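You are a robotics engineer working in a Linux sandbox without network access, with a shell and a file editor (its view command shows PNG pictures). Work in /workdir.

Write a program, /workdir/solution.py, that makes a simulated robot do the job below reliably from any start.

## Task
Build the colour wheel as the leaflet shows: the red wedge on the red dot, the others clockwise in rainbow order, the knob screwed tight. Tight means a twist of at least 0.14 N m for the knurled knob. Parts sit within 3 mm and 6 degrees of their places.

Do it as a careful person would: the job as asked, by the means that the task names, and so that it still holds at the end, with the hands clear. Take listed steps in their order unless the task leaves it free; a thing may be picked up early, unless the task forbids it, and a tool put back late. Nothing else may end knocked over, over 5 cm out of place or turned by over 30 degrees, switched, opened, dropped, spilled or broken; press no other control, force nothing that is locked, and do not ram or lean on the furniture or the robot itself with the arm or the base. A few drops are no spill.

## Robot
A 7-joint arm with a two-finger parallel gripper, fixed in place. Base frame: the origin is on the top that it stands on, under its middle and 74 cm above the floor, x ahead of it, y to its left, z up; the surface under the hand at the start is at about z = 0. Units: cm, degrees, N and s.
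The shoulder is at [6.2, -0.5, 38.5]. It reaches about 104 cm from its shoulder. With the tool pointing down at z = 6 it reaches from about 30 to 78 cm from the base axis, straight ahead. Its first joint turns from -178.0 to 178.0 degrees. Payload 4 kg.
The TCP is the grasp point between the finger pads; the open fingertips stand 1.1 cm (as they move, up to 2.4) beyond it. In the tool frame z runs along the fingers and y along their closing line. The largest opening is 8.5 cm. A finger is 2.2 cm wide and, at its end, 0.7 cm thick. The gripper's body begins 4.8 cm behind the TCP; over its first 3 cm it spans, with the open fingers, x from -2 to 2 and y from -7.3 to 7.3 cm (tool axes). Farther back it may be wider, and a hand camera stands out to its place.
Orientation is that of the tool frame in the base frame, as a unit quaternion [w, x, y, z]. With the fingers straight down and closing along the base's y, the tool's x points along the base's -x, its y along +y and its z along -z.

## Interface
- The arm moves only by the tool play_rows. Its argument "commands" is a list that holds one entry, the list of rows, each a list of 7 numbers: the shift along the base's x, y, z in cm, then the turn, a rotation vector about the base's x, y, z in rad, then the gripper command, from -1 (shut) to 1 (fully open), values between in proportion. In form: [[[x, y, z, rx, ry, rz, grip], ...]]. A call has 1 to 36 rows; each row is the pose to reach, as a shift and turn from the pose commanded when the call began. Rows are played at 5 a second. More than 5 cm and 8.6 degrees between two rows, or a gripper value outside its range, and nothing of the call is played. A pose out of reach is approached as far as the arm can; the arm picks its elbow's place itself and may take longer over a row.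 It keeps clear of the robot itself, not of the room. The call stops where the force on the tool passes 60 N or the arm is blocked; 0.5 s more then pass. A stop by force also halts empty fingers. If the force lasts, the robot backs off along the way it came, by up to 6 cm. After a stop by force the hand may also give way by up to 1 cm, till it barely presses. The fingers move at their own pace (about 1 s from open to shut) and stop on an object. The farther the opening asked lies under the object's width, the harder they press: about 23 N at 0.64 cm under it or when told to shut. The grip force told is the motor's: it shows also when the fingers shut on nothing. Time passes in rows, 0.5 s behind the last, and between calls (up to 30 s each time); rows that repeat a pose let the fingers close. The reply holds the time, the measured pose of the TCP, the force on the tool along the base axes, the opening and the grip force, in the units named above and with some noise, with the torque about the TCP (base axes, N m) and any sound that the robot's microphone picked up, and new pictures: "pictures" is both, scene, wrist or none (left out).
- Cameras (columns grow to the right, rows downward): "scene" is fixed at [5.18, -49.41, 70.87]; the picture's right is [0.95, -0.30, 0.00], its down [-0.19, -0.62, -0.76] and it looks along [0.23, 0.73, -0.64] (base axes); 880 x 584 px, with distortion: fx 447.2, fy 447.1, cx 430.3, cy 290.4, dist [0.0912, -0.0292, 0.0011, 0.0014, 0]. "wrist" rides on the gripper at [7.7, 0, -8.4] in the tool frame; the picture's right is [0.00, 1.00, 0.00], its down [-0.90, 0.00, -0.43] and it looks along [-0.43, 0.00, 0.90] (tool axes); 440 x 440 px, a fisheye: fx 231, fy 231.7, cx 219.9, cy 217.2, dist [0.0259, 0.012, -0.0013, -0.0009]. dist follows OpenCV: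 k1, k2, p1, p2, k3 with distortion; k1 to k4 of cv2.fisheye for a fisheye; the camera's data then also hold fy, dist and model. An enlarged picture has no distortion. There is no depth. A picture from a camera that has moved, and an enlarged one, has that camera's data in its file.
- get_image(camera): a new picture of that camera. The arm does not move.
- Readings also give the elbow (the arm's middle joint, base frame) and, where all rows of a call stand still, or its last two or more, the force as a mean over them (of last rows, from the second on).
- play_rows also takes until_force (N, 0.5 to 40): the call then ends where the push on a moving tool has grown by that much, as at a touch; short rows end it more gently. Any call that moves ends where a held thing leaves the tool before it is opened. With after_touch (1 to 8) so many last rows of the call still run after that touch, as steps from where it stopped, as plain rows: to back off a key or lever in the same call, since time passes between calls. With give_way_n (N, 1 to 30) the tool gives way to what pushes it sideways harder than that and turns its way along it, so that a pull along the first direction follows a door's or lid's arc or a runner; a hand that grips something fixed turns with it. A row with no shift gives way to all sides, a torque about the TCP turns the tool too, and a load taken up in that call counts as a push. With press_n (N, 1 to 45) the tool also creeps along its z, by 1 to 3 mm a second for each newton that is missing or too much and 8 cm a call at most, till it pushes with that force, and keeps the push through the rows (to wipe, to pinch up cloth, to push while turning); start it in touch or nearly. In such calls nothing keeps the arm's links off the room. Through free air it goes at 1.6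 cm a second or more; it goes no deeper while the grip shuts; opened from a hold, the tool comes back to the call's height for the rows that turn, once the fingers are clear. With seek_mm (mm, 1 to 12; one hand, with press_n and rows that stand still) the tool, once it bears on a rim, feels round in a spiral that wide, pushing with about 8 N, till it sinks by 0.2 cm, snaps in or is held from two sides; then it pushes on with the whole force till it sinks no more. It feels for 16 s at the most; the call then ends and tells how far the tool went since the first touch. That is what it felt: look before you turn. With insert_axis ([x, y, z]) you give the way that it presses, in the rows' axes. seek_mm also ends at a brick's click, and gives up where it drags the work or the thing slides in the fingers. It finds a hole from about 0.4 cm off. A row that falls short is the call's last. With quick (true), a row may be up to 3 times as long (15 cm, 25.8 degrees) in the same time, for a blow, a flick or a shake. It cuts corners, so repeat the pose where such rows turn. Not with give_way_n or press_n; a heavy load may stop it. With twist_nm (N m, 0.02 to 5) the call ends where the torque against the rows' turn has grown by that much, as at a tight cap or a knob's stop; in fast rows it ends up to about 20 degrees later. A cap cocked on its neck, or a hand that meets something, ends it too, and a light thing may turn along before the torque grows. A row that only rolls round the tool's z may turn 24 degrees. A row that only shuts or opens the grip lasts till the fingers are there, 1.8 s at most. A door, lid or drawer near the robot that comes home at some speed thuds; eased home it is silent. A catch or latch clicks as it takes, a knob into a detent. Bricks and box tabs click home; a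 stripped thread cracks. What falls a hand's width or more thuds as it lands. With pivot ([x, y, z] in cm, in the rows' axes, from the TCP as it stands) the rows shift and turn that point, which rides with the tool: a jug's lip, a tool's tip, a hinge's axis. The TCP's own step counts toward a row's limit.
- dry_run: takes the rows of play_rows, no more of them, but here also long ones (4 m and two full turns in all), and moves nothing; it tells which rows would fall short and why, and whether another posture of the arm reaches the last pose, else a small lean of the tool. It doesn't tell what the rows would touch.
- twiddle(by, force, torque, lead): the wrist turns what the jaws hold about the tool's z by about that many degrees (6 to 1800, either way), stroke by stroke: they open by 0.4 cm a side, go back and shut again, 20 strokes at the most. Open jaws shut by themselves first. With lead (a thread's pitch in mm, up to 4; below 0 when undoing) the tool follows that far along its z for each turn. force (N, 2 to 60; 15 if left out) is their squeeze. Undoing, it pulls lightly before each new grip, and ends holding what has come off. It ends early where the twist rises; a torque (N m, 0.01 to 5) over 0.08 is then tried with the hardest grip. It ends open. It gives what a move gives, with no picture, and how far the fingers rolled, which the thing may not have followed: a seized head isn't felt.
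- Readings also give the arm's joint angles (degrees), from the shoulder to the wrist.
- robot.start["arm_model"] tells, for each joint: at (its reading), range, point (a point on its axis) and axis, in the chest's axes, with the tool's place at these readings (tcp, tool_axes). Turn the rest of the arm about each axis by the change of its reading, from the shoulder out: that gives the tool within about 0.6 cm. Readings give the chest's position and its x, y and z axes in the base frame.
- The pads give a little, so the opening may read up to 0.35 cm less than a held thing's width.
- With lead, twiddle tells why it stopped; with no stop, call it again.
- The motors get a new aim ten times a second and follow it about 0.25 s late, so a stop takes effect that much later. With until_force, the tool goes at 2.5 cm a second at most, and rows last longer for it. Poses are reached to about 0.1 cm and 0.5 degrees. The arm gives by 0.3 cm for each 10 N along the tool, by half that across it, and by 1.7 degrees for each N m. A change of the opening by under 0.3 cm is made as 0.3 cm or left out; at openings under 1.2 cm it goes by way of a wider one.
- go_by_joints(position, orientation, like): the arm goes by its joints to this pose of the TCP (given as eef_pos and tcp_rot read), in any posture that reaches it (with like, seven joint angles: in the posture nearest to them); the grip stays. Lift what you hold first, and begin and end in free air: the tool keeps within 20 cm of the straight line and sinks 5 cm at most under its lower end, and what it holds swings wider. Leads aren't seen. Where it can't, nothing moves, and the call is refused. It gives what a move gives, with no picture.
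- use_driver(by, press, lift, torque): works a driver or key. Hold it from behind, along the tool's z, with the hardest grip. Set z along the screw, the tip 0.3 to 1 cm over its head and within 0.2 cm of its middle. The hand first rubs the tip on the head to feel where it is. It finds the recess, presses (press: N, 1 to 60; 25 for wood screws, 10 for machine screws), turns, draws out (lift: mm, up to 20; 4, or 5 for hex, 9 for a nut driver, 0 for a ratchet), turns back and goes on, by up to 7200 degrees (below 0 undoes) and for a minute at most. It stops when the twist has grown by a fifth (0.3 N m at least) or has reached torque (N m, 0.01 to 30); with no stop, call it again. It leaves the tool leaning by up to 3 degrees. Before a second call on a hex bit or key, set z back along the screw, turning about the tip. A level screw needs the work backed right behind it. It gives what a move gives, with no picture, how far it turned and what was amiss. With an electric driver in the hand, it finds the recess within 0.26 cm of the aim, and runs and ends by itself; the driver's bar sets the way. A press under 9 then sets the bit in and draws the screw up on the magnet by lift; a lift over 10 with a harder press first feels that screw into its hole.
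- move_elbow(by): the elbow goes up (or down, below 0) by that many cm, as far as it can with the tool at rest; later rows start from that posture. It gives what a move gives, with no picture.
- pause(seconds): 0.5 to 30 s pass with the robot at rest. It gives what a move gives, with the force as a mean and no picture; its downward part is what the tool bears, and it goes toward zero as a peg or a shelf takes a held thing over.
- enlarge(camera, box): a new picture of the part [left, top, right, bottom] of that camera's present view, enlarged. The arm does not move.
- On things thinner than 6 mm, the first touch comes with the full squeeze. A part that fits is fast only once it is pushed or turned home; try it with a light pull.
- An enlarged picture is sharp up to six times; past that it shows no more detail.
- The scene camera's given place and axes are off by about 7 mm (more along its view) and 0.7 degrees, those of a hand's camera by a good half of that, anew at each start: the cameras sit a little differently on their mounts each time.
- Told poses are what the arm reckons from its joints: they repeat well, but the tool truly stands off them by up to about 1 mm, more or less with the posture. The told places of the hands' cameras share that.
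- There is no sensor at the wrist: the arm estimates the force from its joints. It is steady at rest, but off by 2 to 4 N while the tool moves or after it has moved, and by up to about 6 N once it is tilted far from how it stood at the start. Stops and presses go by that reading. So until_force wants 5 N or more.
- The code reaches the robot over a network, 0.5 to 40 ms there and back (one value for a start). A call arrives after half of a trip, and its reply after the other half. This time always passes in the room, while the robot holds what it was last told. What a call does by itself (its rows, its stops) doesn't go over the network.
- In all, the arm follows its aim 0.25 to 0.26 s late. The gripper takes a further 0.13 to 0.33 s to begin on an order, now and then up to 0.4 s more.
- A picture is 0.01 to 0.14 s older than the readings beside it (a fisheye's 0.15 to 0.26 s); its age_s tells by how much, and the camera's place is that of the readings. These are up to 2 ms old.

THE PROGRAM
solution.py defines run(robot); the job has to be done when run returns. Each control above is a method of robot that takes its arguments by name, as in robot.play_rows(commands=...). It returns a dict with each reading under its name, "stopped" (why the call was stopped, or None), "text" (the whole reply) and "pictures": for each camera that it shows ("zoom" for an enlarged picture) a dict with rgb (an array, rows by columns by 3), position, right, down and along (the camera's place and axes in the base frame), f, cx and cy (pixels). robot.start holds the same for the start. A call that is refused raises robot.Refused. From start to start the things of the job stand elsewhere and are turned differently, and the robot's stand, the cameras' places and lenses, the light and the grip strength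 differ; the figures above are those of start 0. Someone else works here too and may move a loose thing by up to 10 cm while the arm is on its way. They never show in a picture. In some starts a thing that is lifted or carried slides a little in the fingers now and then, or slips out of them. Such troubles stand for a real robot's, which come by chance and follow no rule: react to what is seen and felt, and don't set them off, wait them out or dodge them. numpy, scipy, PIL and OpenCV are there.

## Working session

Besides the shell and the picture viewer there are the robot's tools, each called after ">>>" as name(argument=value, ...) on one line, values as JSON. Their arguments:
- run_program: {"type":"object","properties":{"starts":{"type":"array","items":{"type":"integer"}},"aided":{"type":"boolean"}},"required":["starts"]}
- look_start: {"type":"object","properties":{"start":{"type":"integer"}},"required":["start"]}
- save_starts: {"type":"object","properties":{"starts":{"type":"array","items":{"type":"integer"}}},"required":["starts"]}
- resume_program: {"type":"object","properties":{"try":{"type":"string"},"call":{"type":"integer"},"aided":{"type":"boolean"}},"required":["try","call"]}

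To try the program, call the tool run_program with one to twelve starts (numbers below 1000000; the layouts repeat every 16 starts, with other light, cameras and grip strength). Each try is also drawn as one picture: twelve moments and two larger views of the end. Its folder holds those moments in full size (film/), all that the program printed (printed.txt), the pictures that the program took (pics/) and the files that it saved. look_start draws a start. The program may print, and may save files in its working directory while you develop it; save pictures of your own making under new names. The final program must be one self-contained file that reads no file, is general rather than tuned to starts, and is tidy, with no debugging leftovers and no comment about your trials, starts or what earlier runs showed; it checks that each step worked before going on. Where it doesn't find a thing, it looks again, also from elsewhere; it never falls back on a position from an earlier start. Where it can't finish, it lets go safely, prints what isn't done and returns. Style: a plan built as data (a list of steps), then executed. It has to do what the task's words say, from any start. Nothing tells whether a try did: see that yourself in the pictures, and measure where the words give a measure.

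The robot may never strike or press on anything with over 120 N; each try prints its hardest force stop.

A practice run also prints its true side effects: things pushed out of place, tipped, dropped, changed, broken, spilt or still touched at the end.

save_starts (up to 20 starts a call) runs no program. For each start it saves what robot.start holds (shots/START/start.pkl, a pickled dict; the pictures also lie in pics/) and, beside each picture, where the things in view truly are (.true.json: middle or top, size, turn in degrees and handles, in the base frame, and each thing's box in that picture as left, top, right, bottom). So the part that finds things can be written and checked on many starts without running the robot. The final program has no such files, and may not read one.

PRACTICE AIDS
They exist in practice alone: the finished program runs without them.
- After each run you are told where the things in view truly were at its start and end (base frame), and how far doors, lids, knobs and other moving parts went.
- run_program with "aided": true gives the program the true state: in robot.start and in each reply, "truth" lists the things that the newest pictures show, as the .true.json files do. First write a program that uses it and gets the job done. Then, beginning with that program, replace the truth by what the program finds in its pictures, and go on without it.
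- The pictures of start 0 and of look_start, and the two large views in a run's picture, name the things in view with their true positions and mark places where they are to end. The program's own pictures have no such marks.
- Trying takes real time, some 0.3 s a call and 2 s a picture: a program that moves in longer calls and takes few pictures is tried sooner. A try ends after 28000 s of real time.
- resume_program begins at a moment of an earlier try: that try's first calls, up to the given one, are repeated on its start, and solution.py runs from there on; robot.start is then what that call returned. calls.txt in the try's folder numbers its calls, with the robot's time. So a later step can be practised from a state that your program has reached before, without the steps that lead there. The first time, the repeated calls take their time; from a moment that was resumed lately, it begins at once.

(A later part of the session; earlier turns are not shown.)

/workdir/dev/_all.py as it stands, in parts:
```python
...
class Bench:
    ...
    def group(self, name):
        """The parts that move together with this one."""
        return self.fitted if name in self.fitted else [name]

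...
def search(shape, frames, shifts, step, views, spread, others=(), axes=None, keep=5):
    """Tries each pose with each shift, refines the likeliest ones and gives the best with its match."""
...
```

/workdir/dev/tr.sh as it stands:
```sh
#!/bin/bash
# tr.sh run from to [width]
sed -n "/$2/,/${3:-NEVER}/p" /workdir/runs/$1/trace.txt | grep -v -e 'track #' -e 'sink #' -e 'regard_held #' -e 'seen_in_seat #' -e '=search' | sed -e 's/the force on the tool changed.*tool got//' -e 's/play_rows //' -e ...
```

>>> run_program(starts=[1028,1025,1026,1027,1029,1031,1032,1033,1034,1035,1037,1038])

```text
start 1028: the program ran to its end; ended at 1088 s after 441 calls; force stops 0; side effects: none; picture: runs/028_start1028/film.png
truly, at the start (base frame, cm): spindle stand middle [45.7, 14.2, 4.6], turned 36.0 degrees; brass bush middle [75.4, 39.5, 1.3], turned 107.0 degrees; pocket wheel middle [74.0, 21.0, 2.5], turned -118.0 degrees; red wedge middle [33.8, -17.8, 2.2], turned -127.0 degrees; orange wedge middle [40.5, 0.4, 2.2], turned 65.0 degrees; yellow wedge middle [44.1, -17.0, 2.2], turned -15.0 degrees; green wedge middle [32.3, 8.1, 1.6], turned 178.0 degrees; teal wedge middle [47.0, -6.1, 2.2], turned 116.0 degrees; blue wedge middle [27.4, -11.4, 2.2], turned -144.0 degrees; purple wedge middle [38.0, -9.4, 2.2], turned 35.0 degrees; knurled knob middle [59.3, 34.3, 1.2], turned -22.0 degrees; wedge board middle [35.9, -9.3, 0.6], turned -135.0 degrees
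truly, at the end (base frame, cm): spindle stand middle [45.7, 14.2, 4.6], turned 36.0 degrees; pocket wheel middle [45.8, 14.2, 6.8], turned -121.0 degrees; red wedge middle [50.2, 11.5, 6.9], turned -121.0 degrees; orange wedge middle [46.4, 9.1, 6.9], turned -172.0 degrees; yellow wedge middle [42.3, 10.5, 6.9], turned 136.0 degrees; green wedge middle [40.7, 14.6, 6.9], turned 86.0 degrees; teal wedge middle [42.9, 18.5, 6.9], turned 34.0 degrees; blue wedge middle [47.4, 19.1, 6.9], turned -18.0 degrees; purple wedge middle [50.6, 16.0, 6.9], turned -70.0 degrees; knurled knob middle [45.7, 14.2, 9.2], turned -83.0 degrees; wedge board middle [35.9, -9.3, 0.6], turned -135.0 degrees; colour wheel leaflet middle [73.4, -9.4, 13.3], turned -135.0 degrees; wheel board middle [71.2, 26.1, 0.6], turned -135.0 degrees
Could not put the red wedge in its pocket yet: the fingers met something at the red
The colour wheel is built and its knob is tight.

start 1025: the program ran to its end; ended at 1029 s after 434 calls; force stops 0; side effects: none; picture: runs/028_start1025/film.png
truly, at the start (base frame, cm): spindle stand middle [37.2, 35.7, 4.6], turned -134.0 degrees; pocket wheel middle [11.2, 35.9, 2.5], turned 50.0 degrees; red wedge middle [68.7, 36.5, 2.2], turned 8.0 degrees; orange wedge middle [51.9, 29.8, 2.2], turned -34.0 degrees; yellow wedge middle [57.0, 43.2, 2.2], turned -53.0 degrees; green wedge middle [57.9, 20.0, 2.2], turned 178.0 degrees; teal wedge middle [69.8, 43.4, 2.2], turned -4.0 degrees; blue wedge middle [68.7, 27.5, 2.2], turned -9.0 degrees; purple wedge middle [61.2, 31.9, 2.2], turned 3.0 degrees; knurled knob middle [15.2, 23.1, 2.2], turned 0.0 degrees; wedge board middle [61.2, 32.0, 0.6], turned 0.0 degrees
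truly, at the end (base frame, cm): spindle stand middle [37.2, 35.7, 4.6], turned -134.0 degrees; pocket wheel middle [37.2, 35.7, 6.8], turned -2.0 degrees; red wedge middle [37.4, 40.9, 6.9], turned -2.0 degrees; orange wedge middle [41.4, 38.7, 6.9], turned -53.0 degrees; yellow wedge middle [42.2, 34.4, 6.9], turned -104.0 degrees; green wedge middle [39.3, 31.0, 6.9], turned -156.0 degrees; teal wedge middle [34.9, 31.2, 6.9], turned 152.0 degrees; blue wedge middle [32.1, 34.7, 6.9], turned 101.0 degrees; purple wedge middle [33.3, 39.0, 6.9], turned 50.0 degrees; knurled knob middle [37.2, 35.7, 9.2], turned -66.0 degrees; colour wheel leaflet middle [35.2, 58.5, 13.3], turned 0.0 degrees; wheel board middle [11.2, 31.9, 0.6], turned 0.0 degrees; wedge board middle [61.2, 32.0, 0.6], turned 0.0 degrees
The colour wheel is built and its knob is tight.

start 1026: the program ran to its end; ended at 1439 s after 590 calls; force stops 0; side effects: none; picture: runs/028_start1026/film.png
truly, at the start (base frame, cm): spindle stand middle [32.6, -36.9, 4.6], turned -80.0 degrees; brass bush middle [16.8, -6.3, 1.3], turned 0.0 degrees; pocket wheel middle [38.9, -15.5, 2.5], turned 95.0 degrees; red wedge middle [36.4, -68.7, 2.2], turned -82.0 degrees; orange wedge middle [27.2, -49.2, 2.1], turned -32.0 degrees; yellow wedge middle [46.2, -70.6, 1.8], turned -121.0 degrees; green wedge middle [18.0, -50.4, 1.9], turned 41.0 degrees; teal wedge middle [41.9, -49.0, 2.0], turned 30.0 degrees; blue wedge middle [27.4, -68.7, 2.2], turned -99.0 degrees; purple wedge middle [27.9, -59.3, 2.2], turned -20.0 degrees; knurled knob middle [26.4, -11.9, 2.2], turned 137.0 degrees
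truly, at the end (base frame, cm): spindle stand middle [32.6, -36.7, 4.6], turned -80.0 degrees; pocket wheel middle [32.6, -36.7, 6.8], turned 91.0 degrees; red wedge middle [27.4, -36.8, 6.9], turned 91.0 degrees; orange wedge middle [29.4, -32.8, 6.9], turned 40.0 degrees; yellow wedge middle [33.6, -31.7, 6.9], turned -11.0 degrees; green wedge middle [37.2, -34.4, 6.9], turned -62.0 degrees; teal wedge middle [37.3, -38.9, 6.9], turned -113.0 degrees; blue wedge middle [33.8, -41.7, 6.9], turned -166.0 degrees; purple wedge middle [29.5, -40.8, 6.9], turned 143.0 degrees; knurled knob middle [32.6, -36.7, 9.2], turned 119.0 degrees; colour wheel leaflet middle [58.5, -35.2, 13.3], turned -90.0 degrees; wedge board middle [32.0, -61.2, 0.6], turned -90.0 degrees; wheel board middle [31.9, -11.2, 0.6], turned -90.0 degrees
Could not put the orange wedge in its pocket yet: the orange sits too badly in the fingers to be fitted
Could not put the teal wedge in its pocket yet: the teal sits too badly in the fingers to be fitted
The colour wheel is built and its knob is tight.

start 1027: the program ran to its end; ended at 1160 s after 464 calls; force stops 0; side effects: none; picture: runs/028_start1027/film.png
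truly, at the start (base frame, cm): spindle stand middle [28.0, -34.2, 4.6], turned 82.0 degrees; brass bush middle [14.9, -3.5, 1.3], turned 3.0 degrees; pocket wheel middle [36.9, -8.7, 2.5], turned 92.0 degrees; red wedge middle [36.4, -68.7, 2.2], turned -82.0 degrees; orange wedge middle [24.4, -61.1, 2.2], turned -165.0 degrees; yellow wedge middle [44.7, -68.7, 2.2], turned 87.0 degrees; green wedge middle [16.6, -51.3, 1.0], turned 79.0 degrees; teal wedge middle [36.4, -53.7, 2.2], turned -80.0 degrees; blue wedge middle [27.4, -68.7, 2.2], turned -99.0 degrees; purple wedge middle [31.9, -61.2, 2.2], turned -87.0 degrees; knurled knob middle [22.9, -19.4, 2.2], turned -4.0 degrees; colour wheel leaflet middle [58.0, -37.7, 13.3], turned -92.0 degrees; wheel board middle [32.6, -10.3, 0.6], turned -92.0 degrees
truly, at the end (base frame, cm): spindle stand middle [28.0, -34.3, 4.6], turned 82.0 degrees; pocket wheel middle [28.0, -34.2, 6.8], turned 28.0 degrees; red wedge middle [25.5, -29.8, 6.9], turned 29.0 degrees; orange wedge middle [30.0, -29.5, 6.9], turned -22.0 degrees; yellow wedge middle [32.9, -32.8, 6.9], turned -74.0 degrees; green wedge middle [32.1, -37.2, 6.9], turned -126.0 degrees; teal wedge middle [28.2, -39.4, 6.9], turned -177.0 degrees; blue wedge middle [24.1, -37.7, 6.9], turned 132.0 degrees; purple wedge middle [22.9, -33.3, 6.9], turned 79.0 degrees; knurled knob middle [28.0, -34.3, 9.2], turned 1.0 degrees; wheel board middle [32.6, -10.3, 0.6], turned -92.0 degrees; colour wheel leaflet middle [58.0, -37.7, 13.3], turned -92.0 degrees; wedge board middle [32.0, -61.2, 0.6], turned -90.0 degrees
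Could not put the bush on the spindle yet: the part slipped from the fingers
The colour wheel is built and its knob is tight.

start 1029: the program ran to its end; ended at 1208 s after 480 calls; force stops 0; side effects: none; picture: runs/028_start1029/film.png
truly, at the start (base frame, cm): spindle stand middle [47.4, 17.0, 4.6], turned 104.0 degrees; brass bush middle [64.1, 41.6, 1.0], turned 44.0 degrees; pocket wheel middle [72.7, 21.5, 2.5], turned 48.0 degrees; red wedge middle [34.3, -18.9, 2.2], turned -9.0 degrees; orange wedge middle [43.5, 0.4, 1.9], turned -51.0 degrees; yellow wedge middle [40.1, -25.8, 1.8], turned 147.0 degrees; green wedge middle [29.8, 0.3, 2.2], turned -123.0 degrees; teal wedge middle [50.1, -5.2, 1.8], turned -65.0 degrees; blue wedge middle [27.4, -11.4, 2.2], turned -144.0 degrees; purple wedge middle [35.9, -9.3, 2.2], turned -132.0 degrees; knurled knob middle [62.1, 33.2, 2.2], turned -58.0 degrees; colour wheel leaflet middle [74.7, -7.1, 13.3], turned -133.0 degrees; wedge board middle [35.9, -9.3, 0.6], turned -135.0 degrees; wheel board middle [72.4, 27.3, 0.6], turned -138.0 degrees
truly, at the end (base frame, cm): spindle stand middle [47.4, 17.0, 4.6], turned 103.0 degrees; pocket wheel middle [47.4, 17.1, 6.8], turned 119.0 degrees; red wedge middle [42.8, 14.6, 6.9], turned 119.0 degrees; orange wedge middle [42.7, 19.0, 6.9], turned 69.0 degrees; yellow wedge middle [46.0, 22.0, 6.9], turned 17.0 degrees; green wedge middle [50.4, 21.3, 6.9], turned -35.0 degrees; teal wedge middle [52.6, 17.4, 6.9], turned -87.0 degrees; blue wedge middle [50.8, 13.3, 6.9], turned -138.0 degrees; purple wedge middle [46.6, 12.0, 6.9], turned 169.0 degrees; knurled knob middle [47.4, 17.0, 9.2], turned -88.0 degrees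; wedge board middle [35.9, -9.3, 0.6], turned -135.0 degrees; wheel board middle [72.4, 27.3, 0.6], turned -138.0 degrees; colour wheel leaflet middle [74.7, -7.1, 13.3], turned -133.0 degrees
Could not put the red wedge in its pocket yet: the fingers closed badly at the red
Could not put the yellow wedge in its pocket yet: the yellow sits too badly in the fingers to be fitted
The colour wheel is built and its knob is tight.

start 1031: the program ran to its end; ended at 1142 s after 458 calls; force stops 0; side effects: none; picture: runs/028_start1031/film.png
truly, at the start (base frame, cm): spindle stand middle [33.1, 45.5, 4.6], turned -10.0 degrees; brass bush middle [13.8, 69.5, 1.3], turned 139.0 degrees; pocket wheel middle [35.9, 68.8, 2.5], turned -40.0 degrees; red wedge middle [36.5, 11.3, 2.2], turned -82.0 degrees; orange wedge middle [28.1, 29.9, 2.2], turned -32.0 degrees; yellow wedge middle [44.3, 9.1, 2.2], turned -23.0 degrees; green wedge middle [23.2, 18.8, 2.2], turned -95.0 degrees; teal wedge middle [39.3, 27.5, 2.2], turned -136.0 degrees; blue wedge middle [27.5, 11.3, 2.2], turned -99.0 degrees; purple wedge middle [31.9, 18.8, 2.2], turned -87.0 degrees; knurled knob middle [20.0, 62.7, 2.2], turned -146.0 degrees; wedge board middle [32.0, 18.8, 0.6], turned -90.0 degrees; colour wheel leaflet middle [58.5, 44.8, 13.3], turned -90.0 degrees
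truly, at the end (base frame, cm): spindle stand middle [33.0, 45.6, 4.6], turned -10.0 degrees; pocket wheel middle [33.0, 45.6, 6.8], turned -88.0 degrees; red wedge middle [38.1, 45.8, 6.9], turned -89.0 degrees; orange wedge middle [36.4, 41.7, 6.9], turned -141.0 degrees; yellow wedge middle [32.1, 40.5, 6.9], turned 169.0 degrees; green wedge middle [28.5, 43.2, 6.9], turned 118.0 degrees; teal wedge middle [28.3, 47.6, 6.9], turned 67.0 degrees; blue wedge middle [31.6, 50.6, 6.9], turned 15.0 degrees; purple wedge middle [36.1, 49.8, 6.9], turned -36.0 degrees; knurled knob middle [33.0, 45.6, 9.2], turned -149.0 degrees; wheel board middle [31.9, 68.8, 0.6], turned -90.0 degrees; colour wheel leaflet middle [58.5, 44.8, 13.3], turned -90.0 degrees; wedge board middle [32.0, 18.8, 0.6], turned -90.0 degrees; blue t-shirt middle [43.8, 93.6, 3.5], its own corners (two of the hem, then the upper outer ends) [[35.8, 94.1, 0.2], [43.4, 95.9, 0.1], [45.5, 83.8, 0.1], [37.8, 100.9, 0.3]], the middle of its top edge [53.1, 88.3, 0.2], 17% lying open
Could not put the yellow wedge in its pocket yet: the yellow sits too badly in the fingers to be fitted
The colour wheel is built and its knob is tight.

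start 1032: the program ran to its end; ended at 1225 s after 507 calls; force stops 0; side effects: none; picture: runs/028_start1032/film.png
truly, at the start (base frame, cm): spindle stand middle [44.5, -33.8, 4.6], turned 79.0 degrees; brass bush middle [79.1, -18.3, 1.3], turned -96.0 degrees; pocket wheel middle [73.0, -34.8, 2.5], turned -6.0 degrees; red wedge middle [11.3, -36.4, 2.2], turned -172.0 degrees; orange wedge middle [28.8, -21.3, 2.2], turned -37.0 degrees; yellow wedge middle [10.7, -46.4, 1.8], turned 99.0 degrees; green wedge middle [18.7, -20.8, 2.2], turned -3.0 degrees; teal wedge middle [18.7, -44.4, 2.2], turned -77.0 degrees; blue wedge middle [11.3, -27.4, 2.2], turned 171.0 degrees; purple wedge middle [18.8, -31.9, 2.2], turned -177.0 degrees; knurled knob middle [61.8, -20.2, 2.2], turned 175.0 degrees; colour wheel leaflet middle [44.8, -58.5, 13.3], turned -180.0 degrees; wheel board middle [68.8, -31.9, 0.6], turned -180.0 degrees; wedge board middle [18.8, -32.0, 0.6], turned -180.0 degrees
truly, at the end (base frame, cm): spindle stand middle [44.4, -32.6, 4.6], turned 78.0 degrees; pocket wheel middle [44.4, -32.7, 6.8], turned 28.0 degrees; red wedge middle [41.9, -28.2, 6.9], turned 28.0 degrees; orange wedge middle [46.4, -28.0, 6.9], turned -23.0 degrees; yellow wedge middle [49.3, -31.3, 6.9], turned -74.0 degrees; green wedge middle [48.6, -35.7, 6.9], turned -126.0 degrees; teal wedge middle [44.7, -37.8, 6.9], turned -178.0 degrees; blue wedge middle [40.5, -36.1, 6.9], turned 131.0 degrees; purple wedge middle [39.4, -31.8, 6.9], turned 80.0 degrees; knurled knob middle [44.4, -32.6, 9.2], turned 145.0 degrees; wedge board middle [18.8, -32.0, 0.6], turned -180.0 degrees; colour wheel leaflet middle [44.8, -58.5, 13.3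], turned -180.0 degrees; wheel board middle [68.8, -31.9, 0.6], turned -180.0 degrees
Could not put the yellow wedge in its pocket yet: the yellow sits too badly in the fingers to be fitted
Could not put the yellow wedge in its pocket yet: the part slipped from the fingers
Could not put the knob on the spindle yet: the knob is not seen in its seat
The colour wheel is built and its knob is tight.

start 1033: the program ran to its end; ended at 1040 s after 422 calls; force stops 0; side effects: none; picture: runs/028_start1033/film.png
truly, at the start (base frame, cm): spindle stand middle [43.4, -25.8, 4.6], turned 96.0 degrees; brass bush middle [77.4, -15.3, 1.3], turned 171.0 degrees; pocket wheel middle [73.8, -37.6, 2.5], turned -88.0 degrees; red wedge middle [13.3, -39.1, 2.2], turned 8.0 degrees; orange wedge middle [27.9, -25.9, 2.2], turned -4.0 degrees; yellow wedge middle [25.2, -44.1, 2.2], turned 19.0 degrees; green wedge middle [24.9, -19.5, 2.2], turned -176.0 degrees; teal wedge middle [26.3, -36.4, 2.2], turned -170.0 degrees; blue wedge middle [11.3, -27.4, 2.2], turned 171.0 degrees; purple wedge middle [18.8, -31.9, 2.2], turned -177.0 degrees; knurled knob middle [67.8, -21.3, 2.2], turned 2.0 degrees; wedge board middle [18.8, -32.0, 0.6], turned -180.0 degrees; rag tub middle [-4.9, -40.0, 3.5], turned -180.0 degrees; polishing cloth middle [-8.6, -37.9, 3.4], its own corners [[2.8, -36.3, 0.5], [-6.0, -41.8, 0.5], [-15.2, -45.3, -3.2], [-6.8, -29.3, 1.0]], 18% lying open
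truly, at the end (base frame, cm): spindle stand middle [43.4, -25.8, 4.6], turned 96.0 degrees; pocket wheel middle [43.4, -25.9, 6.8], turned -120.0 degrees; red wedge middle [47.8, -28.5, 6.9], turned -120.0 degrees; orange wedge middle [44.2, -31.0, 6.9], turned -172.0 degrees; yellow wedge middle [39.8, -29.6, 6.9], turned 136.0 degrees; green wedge middle [38.3, -25.5, 6.9], turned 85.0 degrees; teal wedge middle [40.5, -21.7, 6.9], turned 34.0 degrees; blue wedge middle [44.9, -21.0, 6.9], turned -17.0 degrees; purple wedge middle [48.2, -24.0, 6.9], turned -68.0 degrees; knurled knob middle [43.4, -25.8, 9.2], turned -56.0 degrees; wedge board middle [18.8, -32.0, 0.6], turned -180.0 degrees; wheel board middle [70.1, -32.6, 0.6], turned -180.0 degrees; colour wheel leaflet middle [44.8, -58.5, 13.3], turned -180.0 degrees
Could not put the yellow wedge in its pocket yet: the yellow is not seen in its seat
The colour wheel is built and its knob is tight.

start 1034: the program ran to its end; ended at 1029 s after 413 calls; force stops 0; side effects: none; picture: runs/028_start1034/film.png
truly, at the start (base frame, cm): spindle stand middle [39.4, -25.8, 4.6], turned 151.0 degrees; brass bush middle [64.0, -15.5, 1.3], turned 6.0 degrees; pocket wheel middle [66.8, -35.7, 2.5], turned 75.0 degrees; red wedge middle [6.3, -36.4, 2.2], turned -172.0 degrees; orange wedge middle [24.9, -27.8, 2.2], turned -18.0 degrees; yellow wedge middle [13.8, -40.7, 2.2], turned -176.0 degrees; green wedge middle [13.8, -23.1, 2.2], turned 175.0 degrees; teal wedge middle [21.7, -39.5, 2.2], turned -24.0 degrees; blue wedge middle [6.3, -27.4, 2.2], turned 171.0 degrees; purple wedge middle [13.8, -31.9, 2.2], turned -177.0 degrees; knurled knob middle [62.6, -21.4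, 2.2], turned -135.0 degrees; wheel board middle [63.8, -31.9, 0.6], turned -180.0 degrees
truly, at the end (base frame, cm): spindle stand middle [39.4, -25.8, 4.6], turned 151.0 degrees; pocket wheel middle [39.4, -25.8, 6.8], turned 62.0 degrees; red wedge middle [34.9, -23.4, 6.9], turned 62.0 degrees; orange wedge middle [38.5, -20.8, 6.9], turned 11.0 degrees; yellow wedge middle [42.8, -21.8, 6.9], turned -40.0 degrees; green wedge middle [44.6, -25.9, 6.9], turned -92.0 degrees; teal wedge middle [42.5, -29.9, 6.9], turned -144.0 degrees; blue wedge middle [38.1, -30.7, 6.9], turned 165.0 degrees; purple wedge middle [34.7, -27.8, 6.9], turned 113.0 degrees; knurled knob middle [39.4, -25.8, 9.2], turned 173.0 degrees; wedge board middle [13.8, -32.0, 0.6], turned -180.0 degrees; wheel board middle [63.8, -31.9, 0.6], turned -180.0 degrees; colour wheel leaflet middle [39.8, -58.5, 13.3], turned -180.0 degrees
The colour wheel is built and its knob is tight.

start 1035: the program ran to its end; ended at 1051 s after 417 calls; force stops 0; side effects: none; picture: runs/028_start1035/film.png
truly, at the start (base frame, cm): spindle stand middle [21.4, 44.3, 4.6], turned 165.0 degrees; brass bush middle [17.6, 80.7, 1.3], turned 144.0 degrees; pocket wheel middle [36.4, 62.9, 2.5], turned 94.0 degrees; red wedge middle [35.7, 10.5, 2.2], turned -48.0 degrees; orange wedge middle [31.7, 30.3, 2.2], turned 121.0 degrees; yellow wedge middle [40.8, 18.8, 2.2], turned -86.0 degrees; green wedge middle [21.4, 19.7, 2.2], turned 88.0 degrees; teal wedge middle [39.5, 27.7, 2.2], turned -81.0 degrees; blue wedge middle [27.5, 11.3, 2.2], turned -99.0 degrees; purple wedge middle [32.0, 21.8, 2.2], turned -140.0 degrees; knurled knob middle [17.9, 64.2, 1.5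], turned -57.0 degrees; wedge board middle [32.0, 18.8, 0.6], turned -90.0 degrees; wheel board middle [31.9, 68.8, 0.6], turned -90.0 degrees
truly, at the end (base frame, cm): spindle stand middle [21.4, 44.3, 4.6], turned 165.0 degrees; pocket wheel middle [21.4, 44.4, 6.8], turned 59.0 degrees; red wedge middle [17.0, 47.0, 6.9], turned 60.0 degrees; orange wedge middle [20.8, 49.4, 6.9], turned 7.0 degrees; yellow wedge middle [25.0, 48.1, 6.9], turned -43.0 degrees; green wedge middle [26.6, 43.9, 6.9], turned -96.0 degrees; teal wedge middle [24.2, 40.0, 6.9], turned -147.0 degrees; blue wedge middle [19.8, 39.5, 6.9], turned 162.0 degrees; purple wedge middle [16.6, 42.6, 6.9], turned 110.0 degrees; knurled knob middle [21.4, 44.3, 9.2], turned -48.0 degrees; wedge board middle [32.0, 18.8, 0.6], turned -90.0 degrees; wheel board middle [31.9, 68.8, 0.6], turned -90.0 degrees; colour wheel leaflet middle [58.5, 44.8, 13.3], turned -90.0 degrees
The colour wheel is built and its knob is tight.

start 1037: the program ran to its end; ended at 1044 s after 422 calls; force stops 0; side effects: none; picture: runs/028_start1037/film.png
truly, at the start (base frame, cm): spindle stand middle [32.0, 49.5, 4.6], turned 89.0 degrees; brass bush middle [19.0, 80.4, 2.5], turned -81.0 degrees; pocket wheel middle [35.9, 73.8, 2.5], turned -40.0 degrees; red wedge middle [36.5, 16.3, 2.2], turned -82.0 degrees; orange wedge middle [18.1, 33.0, 1.8], turned 91.0 degrees; yellow wedge middle [44.2, 23.1, 2.2], turned 157.0 degrees; green wedge middle [28.0, 34.8, 2.2], turned -69.0 degrees; teal wedge middle [41.4, 33.1, 2.2], turned -135.0 degrees; blue wedge middle [27.5, 16.3, 2.2], turned -99.0 degrees; purple wedge middle [31.9, 23.8, 2.2], turned -87.0 degrees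; knurled knob middle [17.1, 67.3, 1.6], turned -90.0 degrees; colour wheel leaflet middle [58.2, 51.7, 13.3], turned -91.0 degrees; wedge board middle [32.0, 23.8, 0.6], turned -90.0 degrees
truly, at the end (base frame, cm): spindle stand middle [32.1, 49.5, 4.6], turned 88.0 degrees; pocket wheel middle [32.1, 49.5, 6.8], turned -62.0 degrees; red wedge middle [36.7, 52.0, 6.9], turned -63.0 degrees; orange wedge middle [36.8, 47.4, 6.9], turned -113.0 degrees; yellow wedge middle [33.4, 44.6, 6.9], turned -165.0 degrees; green wedge middle [29.0, 45.4, 6.9], turned 144.0 degrees; teal wedge middle [26.9, 49.3, 6.9], turned 92.0 degrees; blue wedge middle [28.7, 53.4, 6.9], turned 41.0 degrees; purple wedge middle [33.0, 54.6, 6.9], turned -11.0 degrees; knurled knob middle [32.1, 49.5, 9.2], turned 144.0 degrees; colour wheel leaflet middle [58.2, 51.7, 13.3], turned -91.0 degrees; wheel board middle [31.9, 73.8, 0.6], turned -90.0 degrees; wedge board middle [32.0, 23.8, 0.6], turned -90.0 degrees
The colour wheel is built and its knob is tight.

start 1038: the program ran to its end; ended at 1228 s after 499 calls; force stops 0; side effects: none; picture: runs/028_start1038/film.png
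truly, at the start (base frame, cm): spindle stand middle [34.0, 45.2, 4.6], turned -160.0 degrees; brass bush middle [17.6, 79.4, 1.3], turned 120.0 degrees; pocket wheel middle [31.5, 73.1, 2.5], turned -175.0 degrees; red wedge middle [36.5, 11.3, 2.2], turned -82.0 degrees; orange wedge middle [29.6, 29.4, 2.2], turned -179.0 degrees; yellow wedge middle [43.4, 20.9, 2.2], turned 74.0 degrees; green wedge middle [21.6, 23.1, 2.2], turned 167.0 degrees; teal wedge middle [36.5, 26.3, 2.2], turned -80.0 degrees; blue wedge middle [27.5, 11.3, 2.2], turned -99.0 degrees; purple wedge middle [32.0, 18.8, 2.2], turned -87.0 degrees; knurled knob middle [19.5, 64.4, 2.2], turned 65.0 degrees; wedge board middle [32.0, 18.8, 0.6], turned -90.0 degrees; colour wheel leaflet middle [57.9, 43.9, 13.3], turned -90.0 degrees
truly, at the end (base frame, cm): spindle stand middle [33.9, 45.2, 4.6], turned -160.0 degrees; pocket wheel middle [33.9, 45.2, 6.8], turned 158.0 degrees; red wedge middle [32.0, 40.5, 6.9], turned 157.0 degrees; orange wedge middle [29.0, 43.8, 6.9], turned 107.0 degrees; yellow wedge middle [29.7, 48.1, 6.9], turned 55.0 degrees; green wedge middle [33.6, 50.3, 6.9], turned 4.0 degrees; teal wedge middle [37.7, 48.7, 6.9], turned -48.0 degrees; blue wedge middle [39.0, 44.3, 6.9], turned -100.0 degrees; purple wedge middle [36.5, 40.7, 6.9], turned -151.0 degrees; knurled knob middle [33.9, 45.2, 9.2], turned -29.0 degrees; colour wheel leaflet middle [57.9, 43.9, 13.3], turned -90.0 degrees; wedge board middle [32.0, 18.8, 0.6], turned -90.0 degrees; wheel board middle [31.9, 68.8, 0.6], turned -90.0 degrees
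Could not put the bush on the spindle yet: the part slipped from the fingers
Could not put the bush on the spindle yet: the bush is not seen in its seat
Could not put the knob on the spindle yet: the part slipped from the fingers
The colour wheel is built and its knob is tight.
```

```bash
cd /workdir/dev; grep -h "GAP\|blocked" ../runs/028*/trace.txt | cut -c1-200 | head -20; echo == 1032;  ./tr.sh 028_start1032 'STEP put the knob' 'STEP screw' 190; grep "=track\|STEP" ../runs/028_start1032/trace.txt | grep -v 'z' | awk '/STEP/ || / 5\.[0-9]/' | cut -c1-100 | sed -n 8,50p
```

```text
  1163  GAP #535 twiddle -0.8 [-29.  48.  39. 106. -43.  42. -88.]
  1174  GAP #537 twiddle -0.7 [-29.  48.  39. 106. -44.  43. -87.]
  1185  GAP #539 twiddle -0.8 [-29.  48.  39. 106. -44.  42. -86.]
  1196  GAP #541 twiddle -1.2 [-28.  48.  40. 106. -44.  43. -86.]
  1207  GAP #543 twiddle -1.2 [-28.  49.  40. 106. -45.  44. -86.]
  1218  GAP #545 twiddle -1.1 [-28.  49.  40. 106. -45.  43. -85.]
  1229  GAP #547 twiddle -1.3 [-28.  49.  41. 106. -46.  44. -85.]
  1240  GAP #549 twiddle -1.3 [-28.  49.  41. 106. -46.  44. -84.]
  1251  GAP #551 twiddle -1.4 [-28.  49.  41. 106. -46.  44. -84.]
  1262  GAP #553 twiddle -1.4 [-28.  49.  41. 106. -46.  44. -84.]
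  1273  GAP #555 twiddle -1.8 [-27.  49.  42. 106. -46.  44. -84.]
  1284  GAP #557 twiddle -1.8 [-27.  50.  42. 105. -46.  44. -84.]
  1295  GAP #559 twiddle -1.6 [-28.  49.  42. 106. -47.  44. -84.]
  1306  GAP #561 twiddle -1.7 [-28.  49.  42. 106. -47.  44. -84.]
  1317  GAP #563 twiddle -1.7 [-27.  49.  42. 106. -47.  44. -84.]
  1328  GAP #565 twiddle -1.8 [-27.  50.  42. 106. -47.  44. -84.]
  1339  GAP #567 twiddle -1.8 [-27.  50.  42. 106. -47.  44. -84.]
  1350  GAP #569 twiddle -1.8 [-27.  50.  42. 106. -47.  44. -84.]
  1361  GAP #571 twiddle -1.9 [-27.  50.  42. 106. -47.  44. -84.]
  1372  GAP #573 twiddle -2.0 [-27.  50.  42. 106. -47.  44. -84.]
== 1032
   808  STEP put the knob on the spindle #377
   808  examine #377 knob [ 61.81 -20.15   2.2 ]
   821   =identify knob v[88, 89] m0.66 [ 61.67 -20.21   2.24] t0.1 y1.4  
   821  =choose_grasp knob goals12 z9.8 c0.0+0.7 w3.2 o5.0 pitch0 roll0 tilt0 q[-20.  53.   0.  72.  -0.  55. -39.] 
   821  pick #381 knob
   828   =track [ 61.68 -20.2    2.2 ] t0.1 y1.4  
   844  =pick w3.16 
   846   =refine steady m0.68 d[-0.04 -0.01 -0.02] r[0.13 0.33 0.02] 
   846  =regard_held [ 44.53 -33.99  12.93] t0.2 y-30.3  (3s)
   846  =track [ 44.52 -33.91   5.5 ] t0.2 y119.9  
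   859   #403 {uf6} -> stopped in row 8:  | p [ 44.52 -33.81  11.86] F [-0.4, 0.2, -0.7] w 3.16 q [-42.  48.  -1.  92.   0.  41. -48.]  {}
   859  =sink False short[-0.01  0.04  0.24] 
   861   =refine steady m0.71 d[ 0.01 -0.01  0.02] r[-0.1   0.96  0.06] 
   861  =regard_held [ 44.51 -33.85  12.78] t0.7 y-30.3  (3s)
   861  =track [ 44.34 -33.69   5.49] t0.3 y119.9  
   875   #415 {uf6} -> stopped in row 11:  | p [ 44.32 -33.61  11.86] F [-1.6, 0.7, -0.5] w 3.16 q [-43.  48.  -1.  92.  -1.  42. -47.]  {}
   875  =sink False short[-0.03  0.04  0.23] 
   877   =refine steady m0.70 d[ 0.   -0.    0.01] r[0.01 0.46 0.05] 
   877  =regard_held [ 44.33 -33.66  12.77] t0.3 y-30.4  
   877  =track [ 44.16 -33.47   5.49] t0.5 y119.7  
   890   #427 {uf6} -> stopped in row 8:  | p [ 44.13 -33.43  11.87] F [-1.8, 1.8, -1.7] w 3.16 q [-42.  48.  -0.  92.  -1.  41. -47.]  {}
   898   #428 {'press_n': 8, 'seek_mm': 4, 'insert_axis': [0, 0, -1]} ->  | p [ 44.43 -32.52  11.79] F [-4.6, -1.1, 8.3] w 3.12 q [-41.  47.   0.  93.  -2.  40. -48.]  {}
   898   t: 898.2
eef_pos: [44.43, -32.52, 11.79]
tcp_rot: [-0.006, 0.708, -0.707, -0.009]
wrist_force: [-4.6, -1.1, 8.3]
mean force: [-2.89, 0.69, 5.77]
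wrist_torque: [-0.14, -0.02, -0.03]
grip_width: 3.12
finger_force: 33.6
joint angles: [-40.6, 47.3, 0.4, 93.3, -1.6, 40.4, -47.8]
elbow: [29.1, -20.49, 67.01]
joints allow a turn about the tool's z of: [170.0, -270.0]
the tool went since the first touch: [0.29, 0.91, -0.09]
chest position: [-0.0, 0.01, 38.49]
chest axes: [[1.0, 0.0, 0.0001], [0.0, 1.0, -0.0001], [-0.0001, 0.0001, 1.0]]
   898  =sink True short[0.25 0.93 0.16] 
   904  =seen_in_seat False  
   904  recover #432 
   904  STEP put the knob on the spindle #432
   904  examine #432 wheel [ 44.16 -33.47   5.49]
   909   =identify wheel v[98, 99] m0.66 [ 44.4  -32.66   5.45] t0.4 y119.1  
   909   =track [ 44.4  -32.66   5.45] t0.3 y119.1  
   909  =seen_in_seat True  
   909  STEP screw the knob tight #436
   239  =track [ 44.51 -33.97   5.53] t0.2 y119.7  
   259  =track [ 44.57 -33.94   5.53] t0.3 y119.7  
   259  STEP put the orange wedge in its pocket #119
   290  =track [ 44.54 -33.9    5.49] t0.2 y119.7  
   313  =track [ 44.48 -33.9    5.54] t1.7 y119.4  
   313  STEP put the yellow wedge in its pocket #150
   379  =track [ 44.49 -34.05   5.52] t1.3 y119.4  
   408  STEP put the yellow wedge in its pocket #178
   417   =track [ 44.48 -33.92   5.57] t1.9 y119.4  
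   463  STEP put the yellow wedge in its pocket #203
   471   =track [ 44.47 -33.95   5.54] t1.9 y119.4  
   523  =track [ 44.47 -33.97   5.57] t1.7 y119.5  
   546  =track [ 44.45 -33.99   5.58] t1.9 y118.9  
   546  STEP put the green wedge in its pocket #243
   584  =track [ 44.44 -33.93   5.5 ] t2.2 y118.7  
   606  =track [ 44.45 -33.92   5.52] t2.2 y118.5  
   606  STEP put the teal wedge in its pocket #275
   648  =track [ 44.52 -33.92   5.53] t2.5 y118.6  
   670  =track [ 44.51 -33.92   5.5 ] t1.2 y119.2  
   670  STEP put the blue wedge in its pocket #307
   706  =track [ 44.42 -33.87   5.48] t0.9 y119.2  
   710  =track [ 44.45 -33.94   5.48] t0.9 y119.3  
   731  =track [ 44.45 -33.93   5.5 ] t0.3 y119.4  
   731  STEP put the purple wedge in its pocket #341
   778  =track [ 44.46 -33.89   5.55] t0.5 y119.7  
   800  =track [ 44.49 -33.92   5.53] t0.5 y120.1  
   800  STEP check the wedges #373
   808   =track [ 44.57 -33.89   5.47] t0.4 y120.1  
   808  STEP put the knob on the spindle #377
   846  =track [ 44.52 -33.91   5.5 ] t0.2 y119.9  
   861  =track [ 44.34 -33.69   5.49] t0.3 y119.9  
   877  =track [ 44.16 -33.47   5.49] t0.5 y119.7  
   904  STEP put the knob on the spindle #432
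   909   =track [ 44.4  -32.66   5.45] t0.3 y119.1  
   909  STEP screw the knob tight #436
   915  =track [ 44.43 -32.62   5.48] t0.3 y119.2  
  1218   =track [ 44.44 -32.66   5.51] t0.1 y119.0  
  1218  STEP check the wedges again #503
  1225   =track [ 44.44 -32.67   5.49] t0.1 y118.9  
```

```bash
cd /workdir/dev; echo == 1033; sed -n '/STEP put the yellow/,/STEP put the green/p' ../runs/028_start1033/trace.txt | grep -v -e 'track #' | awk '/=search/ && !s {next} /seen_in_seat #/ {s=1} /=seen_in_seat/ {s=0} {print}' | sed -e 's/the force on the tool changed.*tool got//' | cut -c1-170; echo == 1038; sed -n '/STEP put the bush/,/STEP put the wheel/p' ../runs/028_start1038/trace.txt | grep -v -e 'track #' | awk '/=search/ && !s {next} /seen_in_seat #/ {s=1} /=seen_in_seat/ {s=0} {print}' | sed -e 's/the force on the tool changed.*tool got//' | cut -c1-170
```

```text
== 1033
   332  STEP put the yellow wedge in its pocket #156
   332  examine #156 yellow [ 25.19 -44.29   2.2 ]
   337   =identify yellow v[38, 39] m0.62 [ 25.2  -44.24   2.27] t0.4 y109.3  
   337  =choose_grasp yellow goals1 z6.9 c5.1+2.0 w5.33 o7.1 pitch28 roll0 tilt28 q[-48.  35.   0. 132. -73. -22.  26.] (4s)
   337  pick #160 yellow
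   352   =track [ 25.25 -44.25   2.22] t0.3 y109.3  
   368  =pick w5.32 
   376  regard_held #174 
   376   =refine steady m0.66 d[ 0.01 -0.01 -0.04] r[-0.15  0.42 -0.03] 
   376  =regard_held [ 39.9  -29.73  12.93] t1.9 y-133.2  (4s)
   376  =track [ 43.31 -25.89   5.5 ] t1.8 y-30.2  
   376  sink #176 
   393   #185 play_rows {'until_force': 6} -> stopped in row 4:  | p [ 39.01 -30.81   9.15] F [-0.6, 0.0, 2.2] w 5.32 q [-65.  49.  -5. 112. -56.  29. 135.]  {}
   393  =sink True short[-0.03 -0.03  0.28] 
   398  =track [ 43.36 -25.87   5.55] t1.7 y-29.6  
   398  seen_in_seat #189 yellow
   398   =search v[43] m0.66 d[-0.11 -0.19  0.79] r[-12.59   4.26  -0.67] 
   398  =seen_in_seat False  
   398  recover #189 
   398  STEP put the yellow wedge in its pocket #189
   398  examine #189 wheel [ 43.36 -25.87   5.55]
   406   =identify wheel v[44, 45] m0.66 [ 43.42 -25.86   5.55] t2.0 y-29.5  
   406   =track [ 43.42 -25.86   5.55] t2.0 y-29.5  
   406  seen_in_seat #193 yellow
   406   =search v[44, 45] m0.66 d[0.02 0.02 0.2 ] r[ 0.4  -0.27 -0.46] 
   406  =seen_in_seat True  
   406  STEP put the green wedge in its pocket #193
== 1038
    64  STEP put the bush on the spindle #28
    64  examine #28 bush [17.6  79.49  1.25]
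    85   =identify bush v[13, 14] m0.66 [17.7  79.38  1.41] t0.1 y-0.4  
    85  =choose_grasp bush goals12 z4.3 c2.1+0.5 w2.0 o3.8 pitch21 roll0 tilt21 q[ 78.  70.   0.  37. -11.  54.  32.] 
    85  pick #32 bush
    91   =track [17.68 79.33  1.26] t0.1 y-0.4  
   105   #43 play_rows {} -> stopped in row 9: the held thing left the tool; the commanded pose is now the measured one | p [17.86 78.7   8.89] F [0.0, 1.5, 2.8] w 0.0 q 
   106   !! the part slipped from the fingers
   106  recover #44 
   109  STEP put the bush on the spindle #45
   109  examine #45 stand [34.02 45.21  0.  ]
   118   =identify stand v[16, 17] m0.63 [34.02 45.21  0.01] t0.1 y0.0  
   118   =track [34.01 45.21  0.01] t0.1 y0.0  
   118  seen_in_seat #50 bush
   118   =search v[16, 17] m0.08 d[ 0.03  0.04 -0.63] r[-0.14  0.03  0.  ] 
   118  =seen_in_seat False  
   118  overlook #50 [17.86 78.7   2.2 ]
   129  =identify wheel v[18, 19] m0.49 [31.44 73.09  1.21] t1.2 y-84.6  
   129  =identify wheel v[18, 19] m0.03 [24.93 96.84  0.51] t7.4 y26.9  
   129  =identify wheel v[18, 19] m0.00 [25.8  73.83 -0.05] t4.9 y47.4  
   129  =identify bush v[18, 19] m0.58 [21.03 79.49  1.64] t77.5 y-0.6  
   129  =identify knob v[18, 19] m0.64 [19.64 64.2   2.  ] t11.7 y4.5  
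   129  =identify knob v[18, 19] m0.00 [25.64 77.84  0.16] t75.7 y18.6  (3s)
   129  =identify knob v[18, 19] m0.35 [32.04 81.11  2.37] t73.1 y-9.2  (3s)
   129  examine #54 bush [21.03 79.49  1.64]
   151   =identify bush v[20, 21] m0.67 [20.78 80.07  1.05] t89.8 y102.6  
   151  =choose_grasp bush goals12 z4.3 none 
   151  =choose_grasp bush goals24 z1.2 none 
   151  =choose_grasp bush goals24 z1.6 none 
   151  =choose_grasp bush goals24 z1.0 c5.5+1.3 w2.5 o4.3 pitch90 roll0 tilt23 q[ 74.  62.   0.  56. -16.  42.  38.] 
   151  pick #58 bush
   157   =track [20.86 80.12  1.03] t90.0 y101.4  
   174  =pick w2.48 
   174  set_down #69 bush
   195  examine #76 bush [16.05 52.8   2.06]
   206   =identify bush v[23, 24] m0.57 [14.54 52.09  1.06] t90.0 y-60.4  
   206  =choose_grasp bush goals12 z4.3 c7.5+1.3 w2.0 o3.8 pitch55 roll0 tilt35 q[ 69.  68.   0.  49. -20.  92. -35.] 
   206  pick #82 bush
   213   =track [14.4  52.08  0.87] t90.2 y-60.1  
   229  =pick w2.0 
   237  regard_held #95 
   237   =refine steady m0.61 d[-0.13  0.04 -0.1 ] r[ 0.17 -0.53  0.24] 
   237  =regard_held [33.85 45.32 13.14] t0.2 y-179.9  (3s)
   237  =track [33.85 45.24  0.03] t0.1 y0.0  
   237  sink #97 
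   258   #106 play_rows {'until_force': 6} -> stopped in row 33:  | p [32.72 46.45  5.42] F [-2.4, -0.5, 2.1] w 2.0 q [  83.   82.    3.   50.   38.   88. -142.]  {}
   258  =sink True short[-0.    0.01 -0.06] 
   264  seen_in_seat #110 bush
   264   =search v[28] m0.78 d[ 0.03  0.03 -0.06] r[-0.28 -0.19  0.07] 
   264  =seen_in_seat False  
   264  recover #110 
   264  STEP put the bush on the spindle #110
   264  examine #110 stand [33.85 45.24  0.03]
   272   =identify stand v[29, 30] m0.62 [33.96 45.2   0.01] t0.0 y-0.0  
   272   =track [33.96 45.2  -0.02] t0.0 y0.0  
   272  seen_in_seat #115 bush
   272   =search v[29, 30] m0.73 d[0.   0.01 0.07] r[0.24 0.25 0.29] 
   272  =seen_in_seat True  
   272  STEP put the wheel on the spindle #115
```

```bash
cd /workdir/dev; python3 - <<'E'
import glob,re,numpy as np
R=[]
for f in sorted(glob.glob('/workdir/runs/02[0-8]_start*/trace.txt')):
    L=open(f).read().split('\n'); step=''; 
    for i,l in enumerate(L):
        if 'STEP' in l: step=l
        if '=regard_held' in l: held=l
        if '=track' in l: tr=l
        if '=sink' in l and 'put the' in step:
            num=lambda s:[float(x) for x in re.search(r'\[([^\]]*)\]',s).group(1).split()]
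            part=re.search(r'put the (\w+)',step).group(1)
            stop=[x for x in L[i-16:i] if 'stopped' in x]
            R.append((f.split('/')[3],part,'True' in l,num(l)[2],num(tr)[2],stop and float(re.search(r'\| p \[([^\]]*)\]',stop[-1]).group(1).split()[2])))
for p,z0 in (('knob',5.55),('wedge',5.55),('wheel',0),('bush',0)):
    A=[r for r in R if (r[1]==p or p=='wedge' and r[1] not in('knob','wheel','bush'))]
    a=np.array([(r[3],r[4]-z0,r[3]+r[4]-z0) for r in A if abs(r[3])<.33]); print(p,len(A),len(a),'mean',a.mean(0).round(3),'sd',a.std(0).round(3),'min',a.min(0),'max',a.max(0).round(2))
    print('  ',[(r[0][4:],r[1],r[2],r[3],round(r[3]+r[4]-z0,2)) for r in A if not r[2] or abs(r[3])>(.15 if p=='knob' else .25)])
E
grep -A12 "STEP screw" ../runs/028_start1026/trace.txt | cut -c1-220
```

```text
  1119  STEP screw the knob tight #519
  1123  track #522 wheel
  1123   =search v[112] m0.66 d[-0.01  0.01  0.07] r[-0.34 -0.15 -0.11] 
  1123  =track [ 32.61 -36.69   5.63] t0.4 y-179.2  
  1163  GAP #535 twiddle -0.8 [-29.  48.  39. 106. -43.  42. -88.]
  1174  #537 twiddle {'by': 90, 'lead': 1.25, 'force': 15, 'torque': 0.12} ->  | p [ 32.77 -36.7   11.96] F [-2.0, 1.7, -0.1] w 4.77 q [-29.  48.  39. 106. -44.  43. -87.]  {'fingers rolled': 90.0}
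  1174  GAP #537 twiddle -0.7 [-29.  48.  39. 106. -44.  43. -87.]
  1185  GAP #539 twiddle -0.8 [-29.  48.  39. 106. -44.  42. -86.]
  1196  GAP #541 twiddle -1.2 [-28.  48.  40. 106. -44.  43. -86.]
  1207  GAP #543 twiddle -1.2 [-28.  49.  40. 106. -45.  44. -86.]
  1218  #545 twiddle {'by': 90, 'lead': 1.25, 'force': 15, 'torque': 0.12} ->  | p [ 32.68 -36.73  11.78] F [0.2, 1.6, 0.8] w 4.77 q [-28.  49.  40. 106. -45.  43. -85.]  {'fingers rolled': 90.0}
  1218  GAP #545 twiddle -1.1 [-28.  49.  40. 106. -45.  43. -85.]
  1229  GAP #547 twiddle -1.3 [-28.  49.  41. 106. -46.  44. -85.]Traceback (most recent call last):
  File "<stdin>", line 13, in <module>
AttributeError: 'NoneType' object has no attribute 'group'
```

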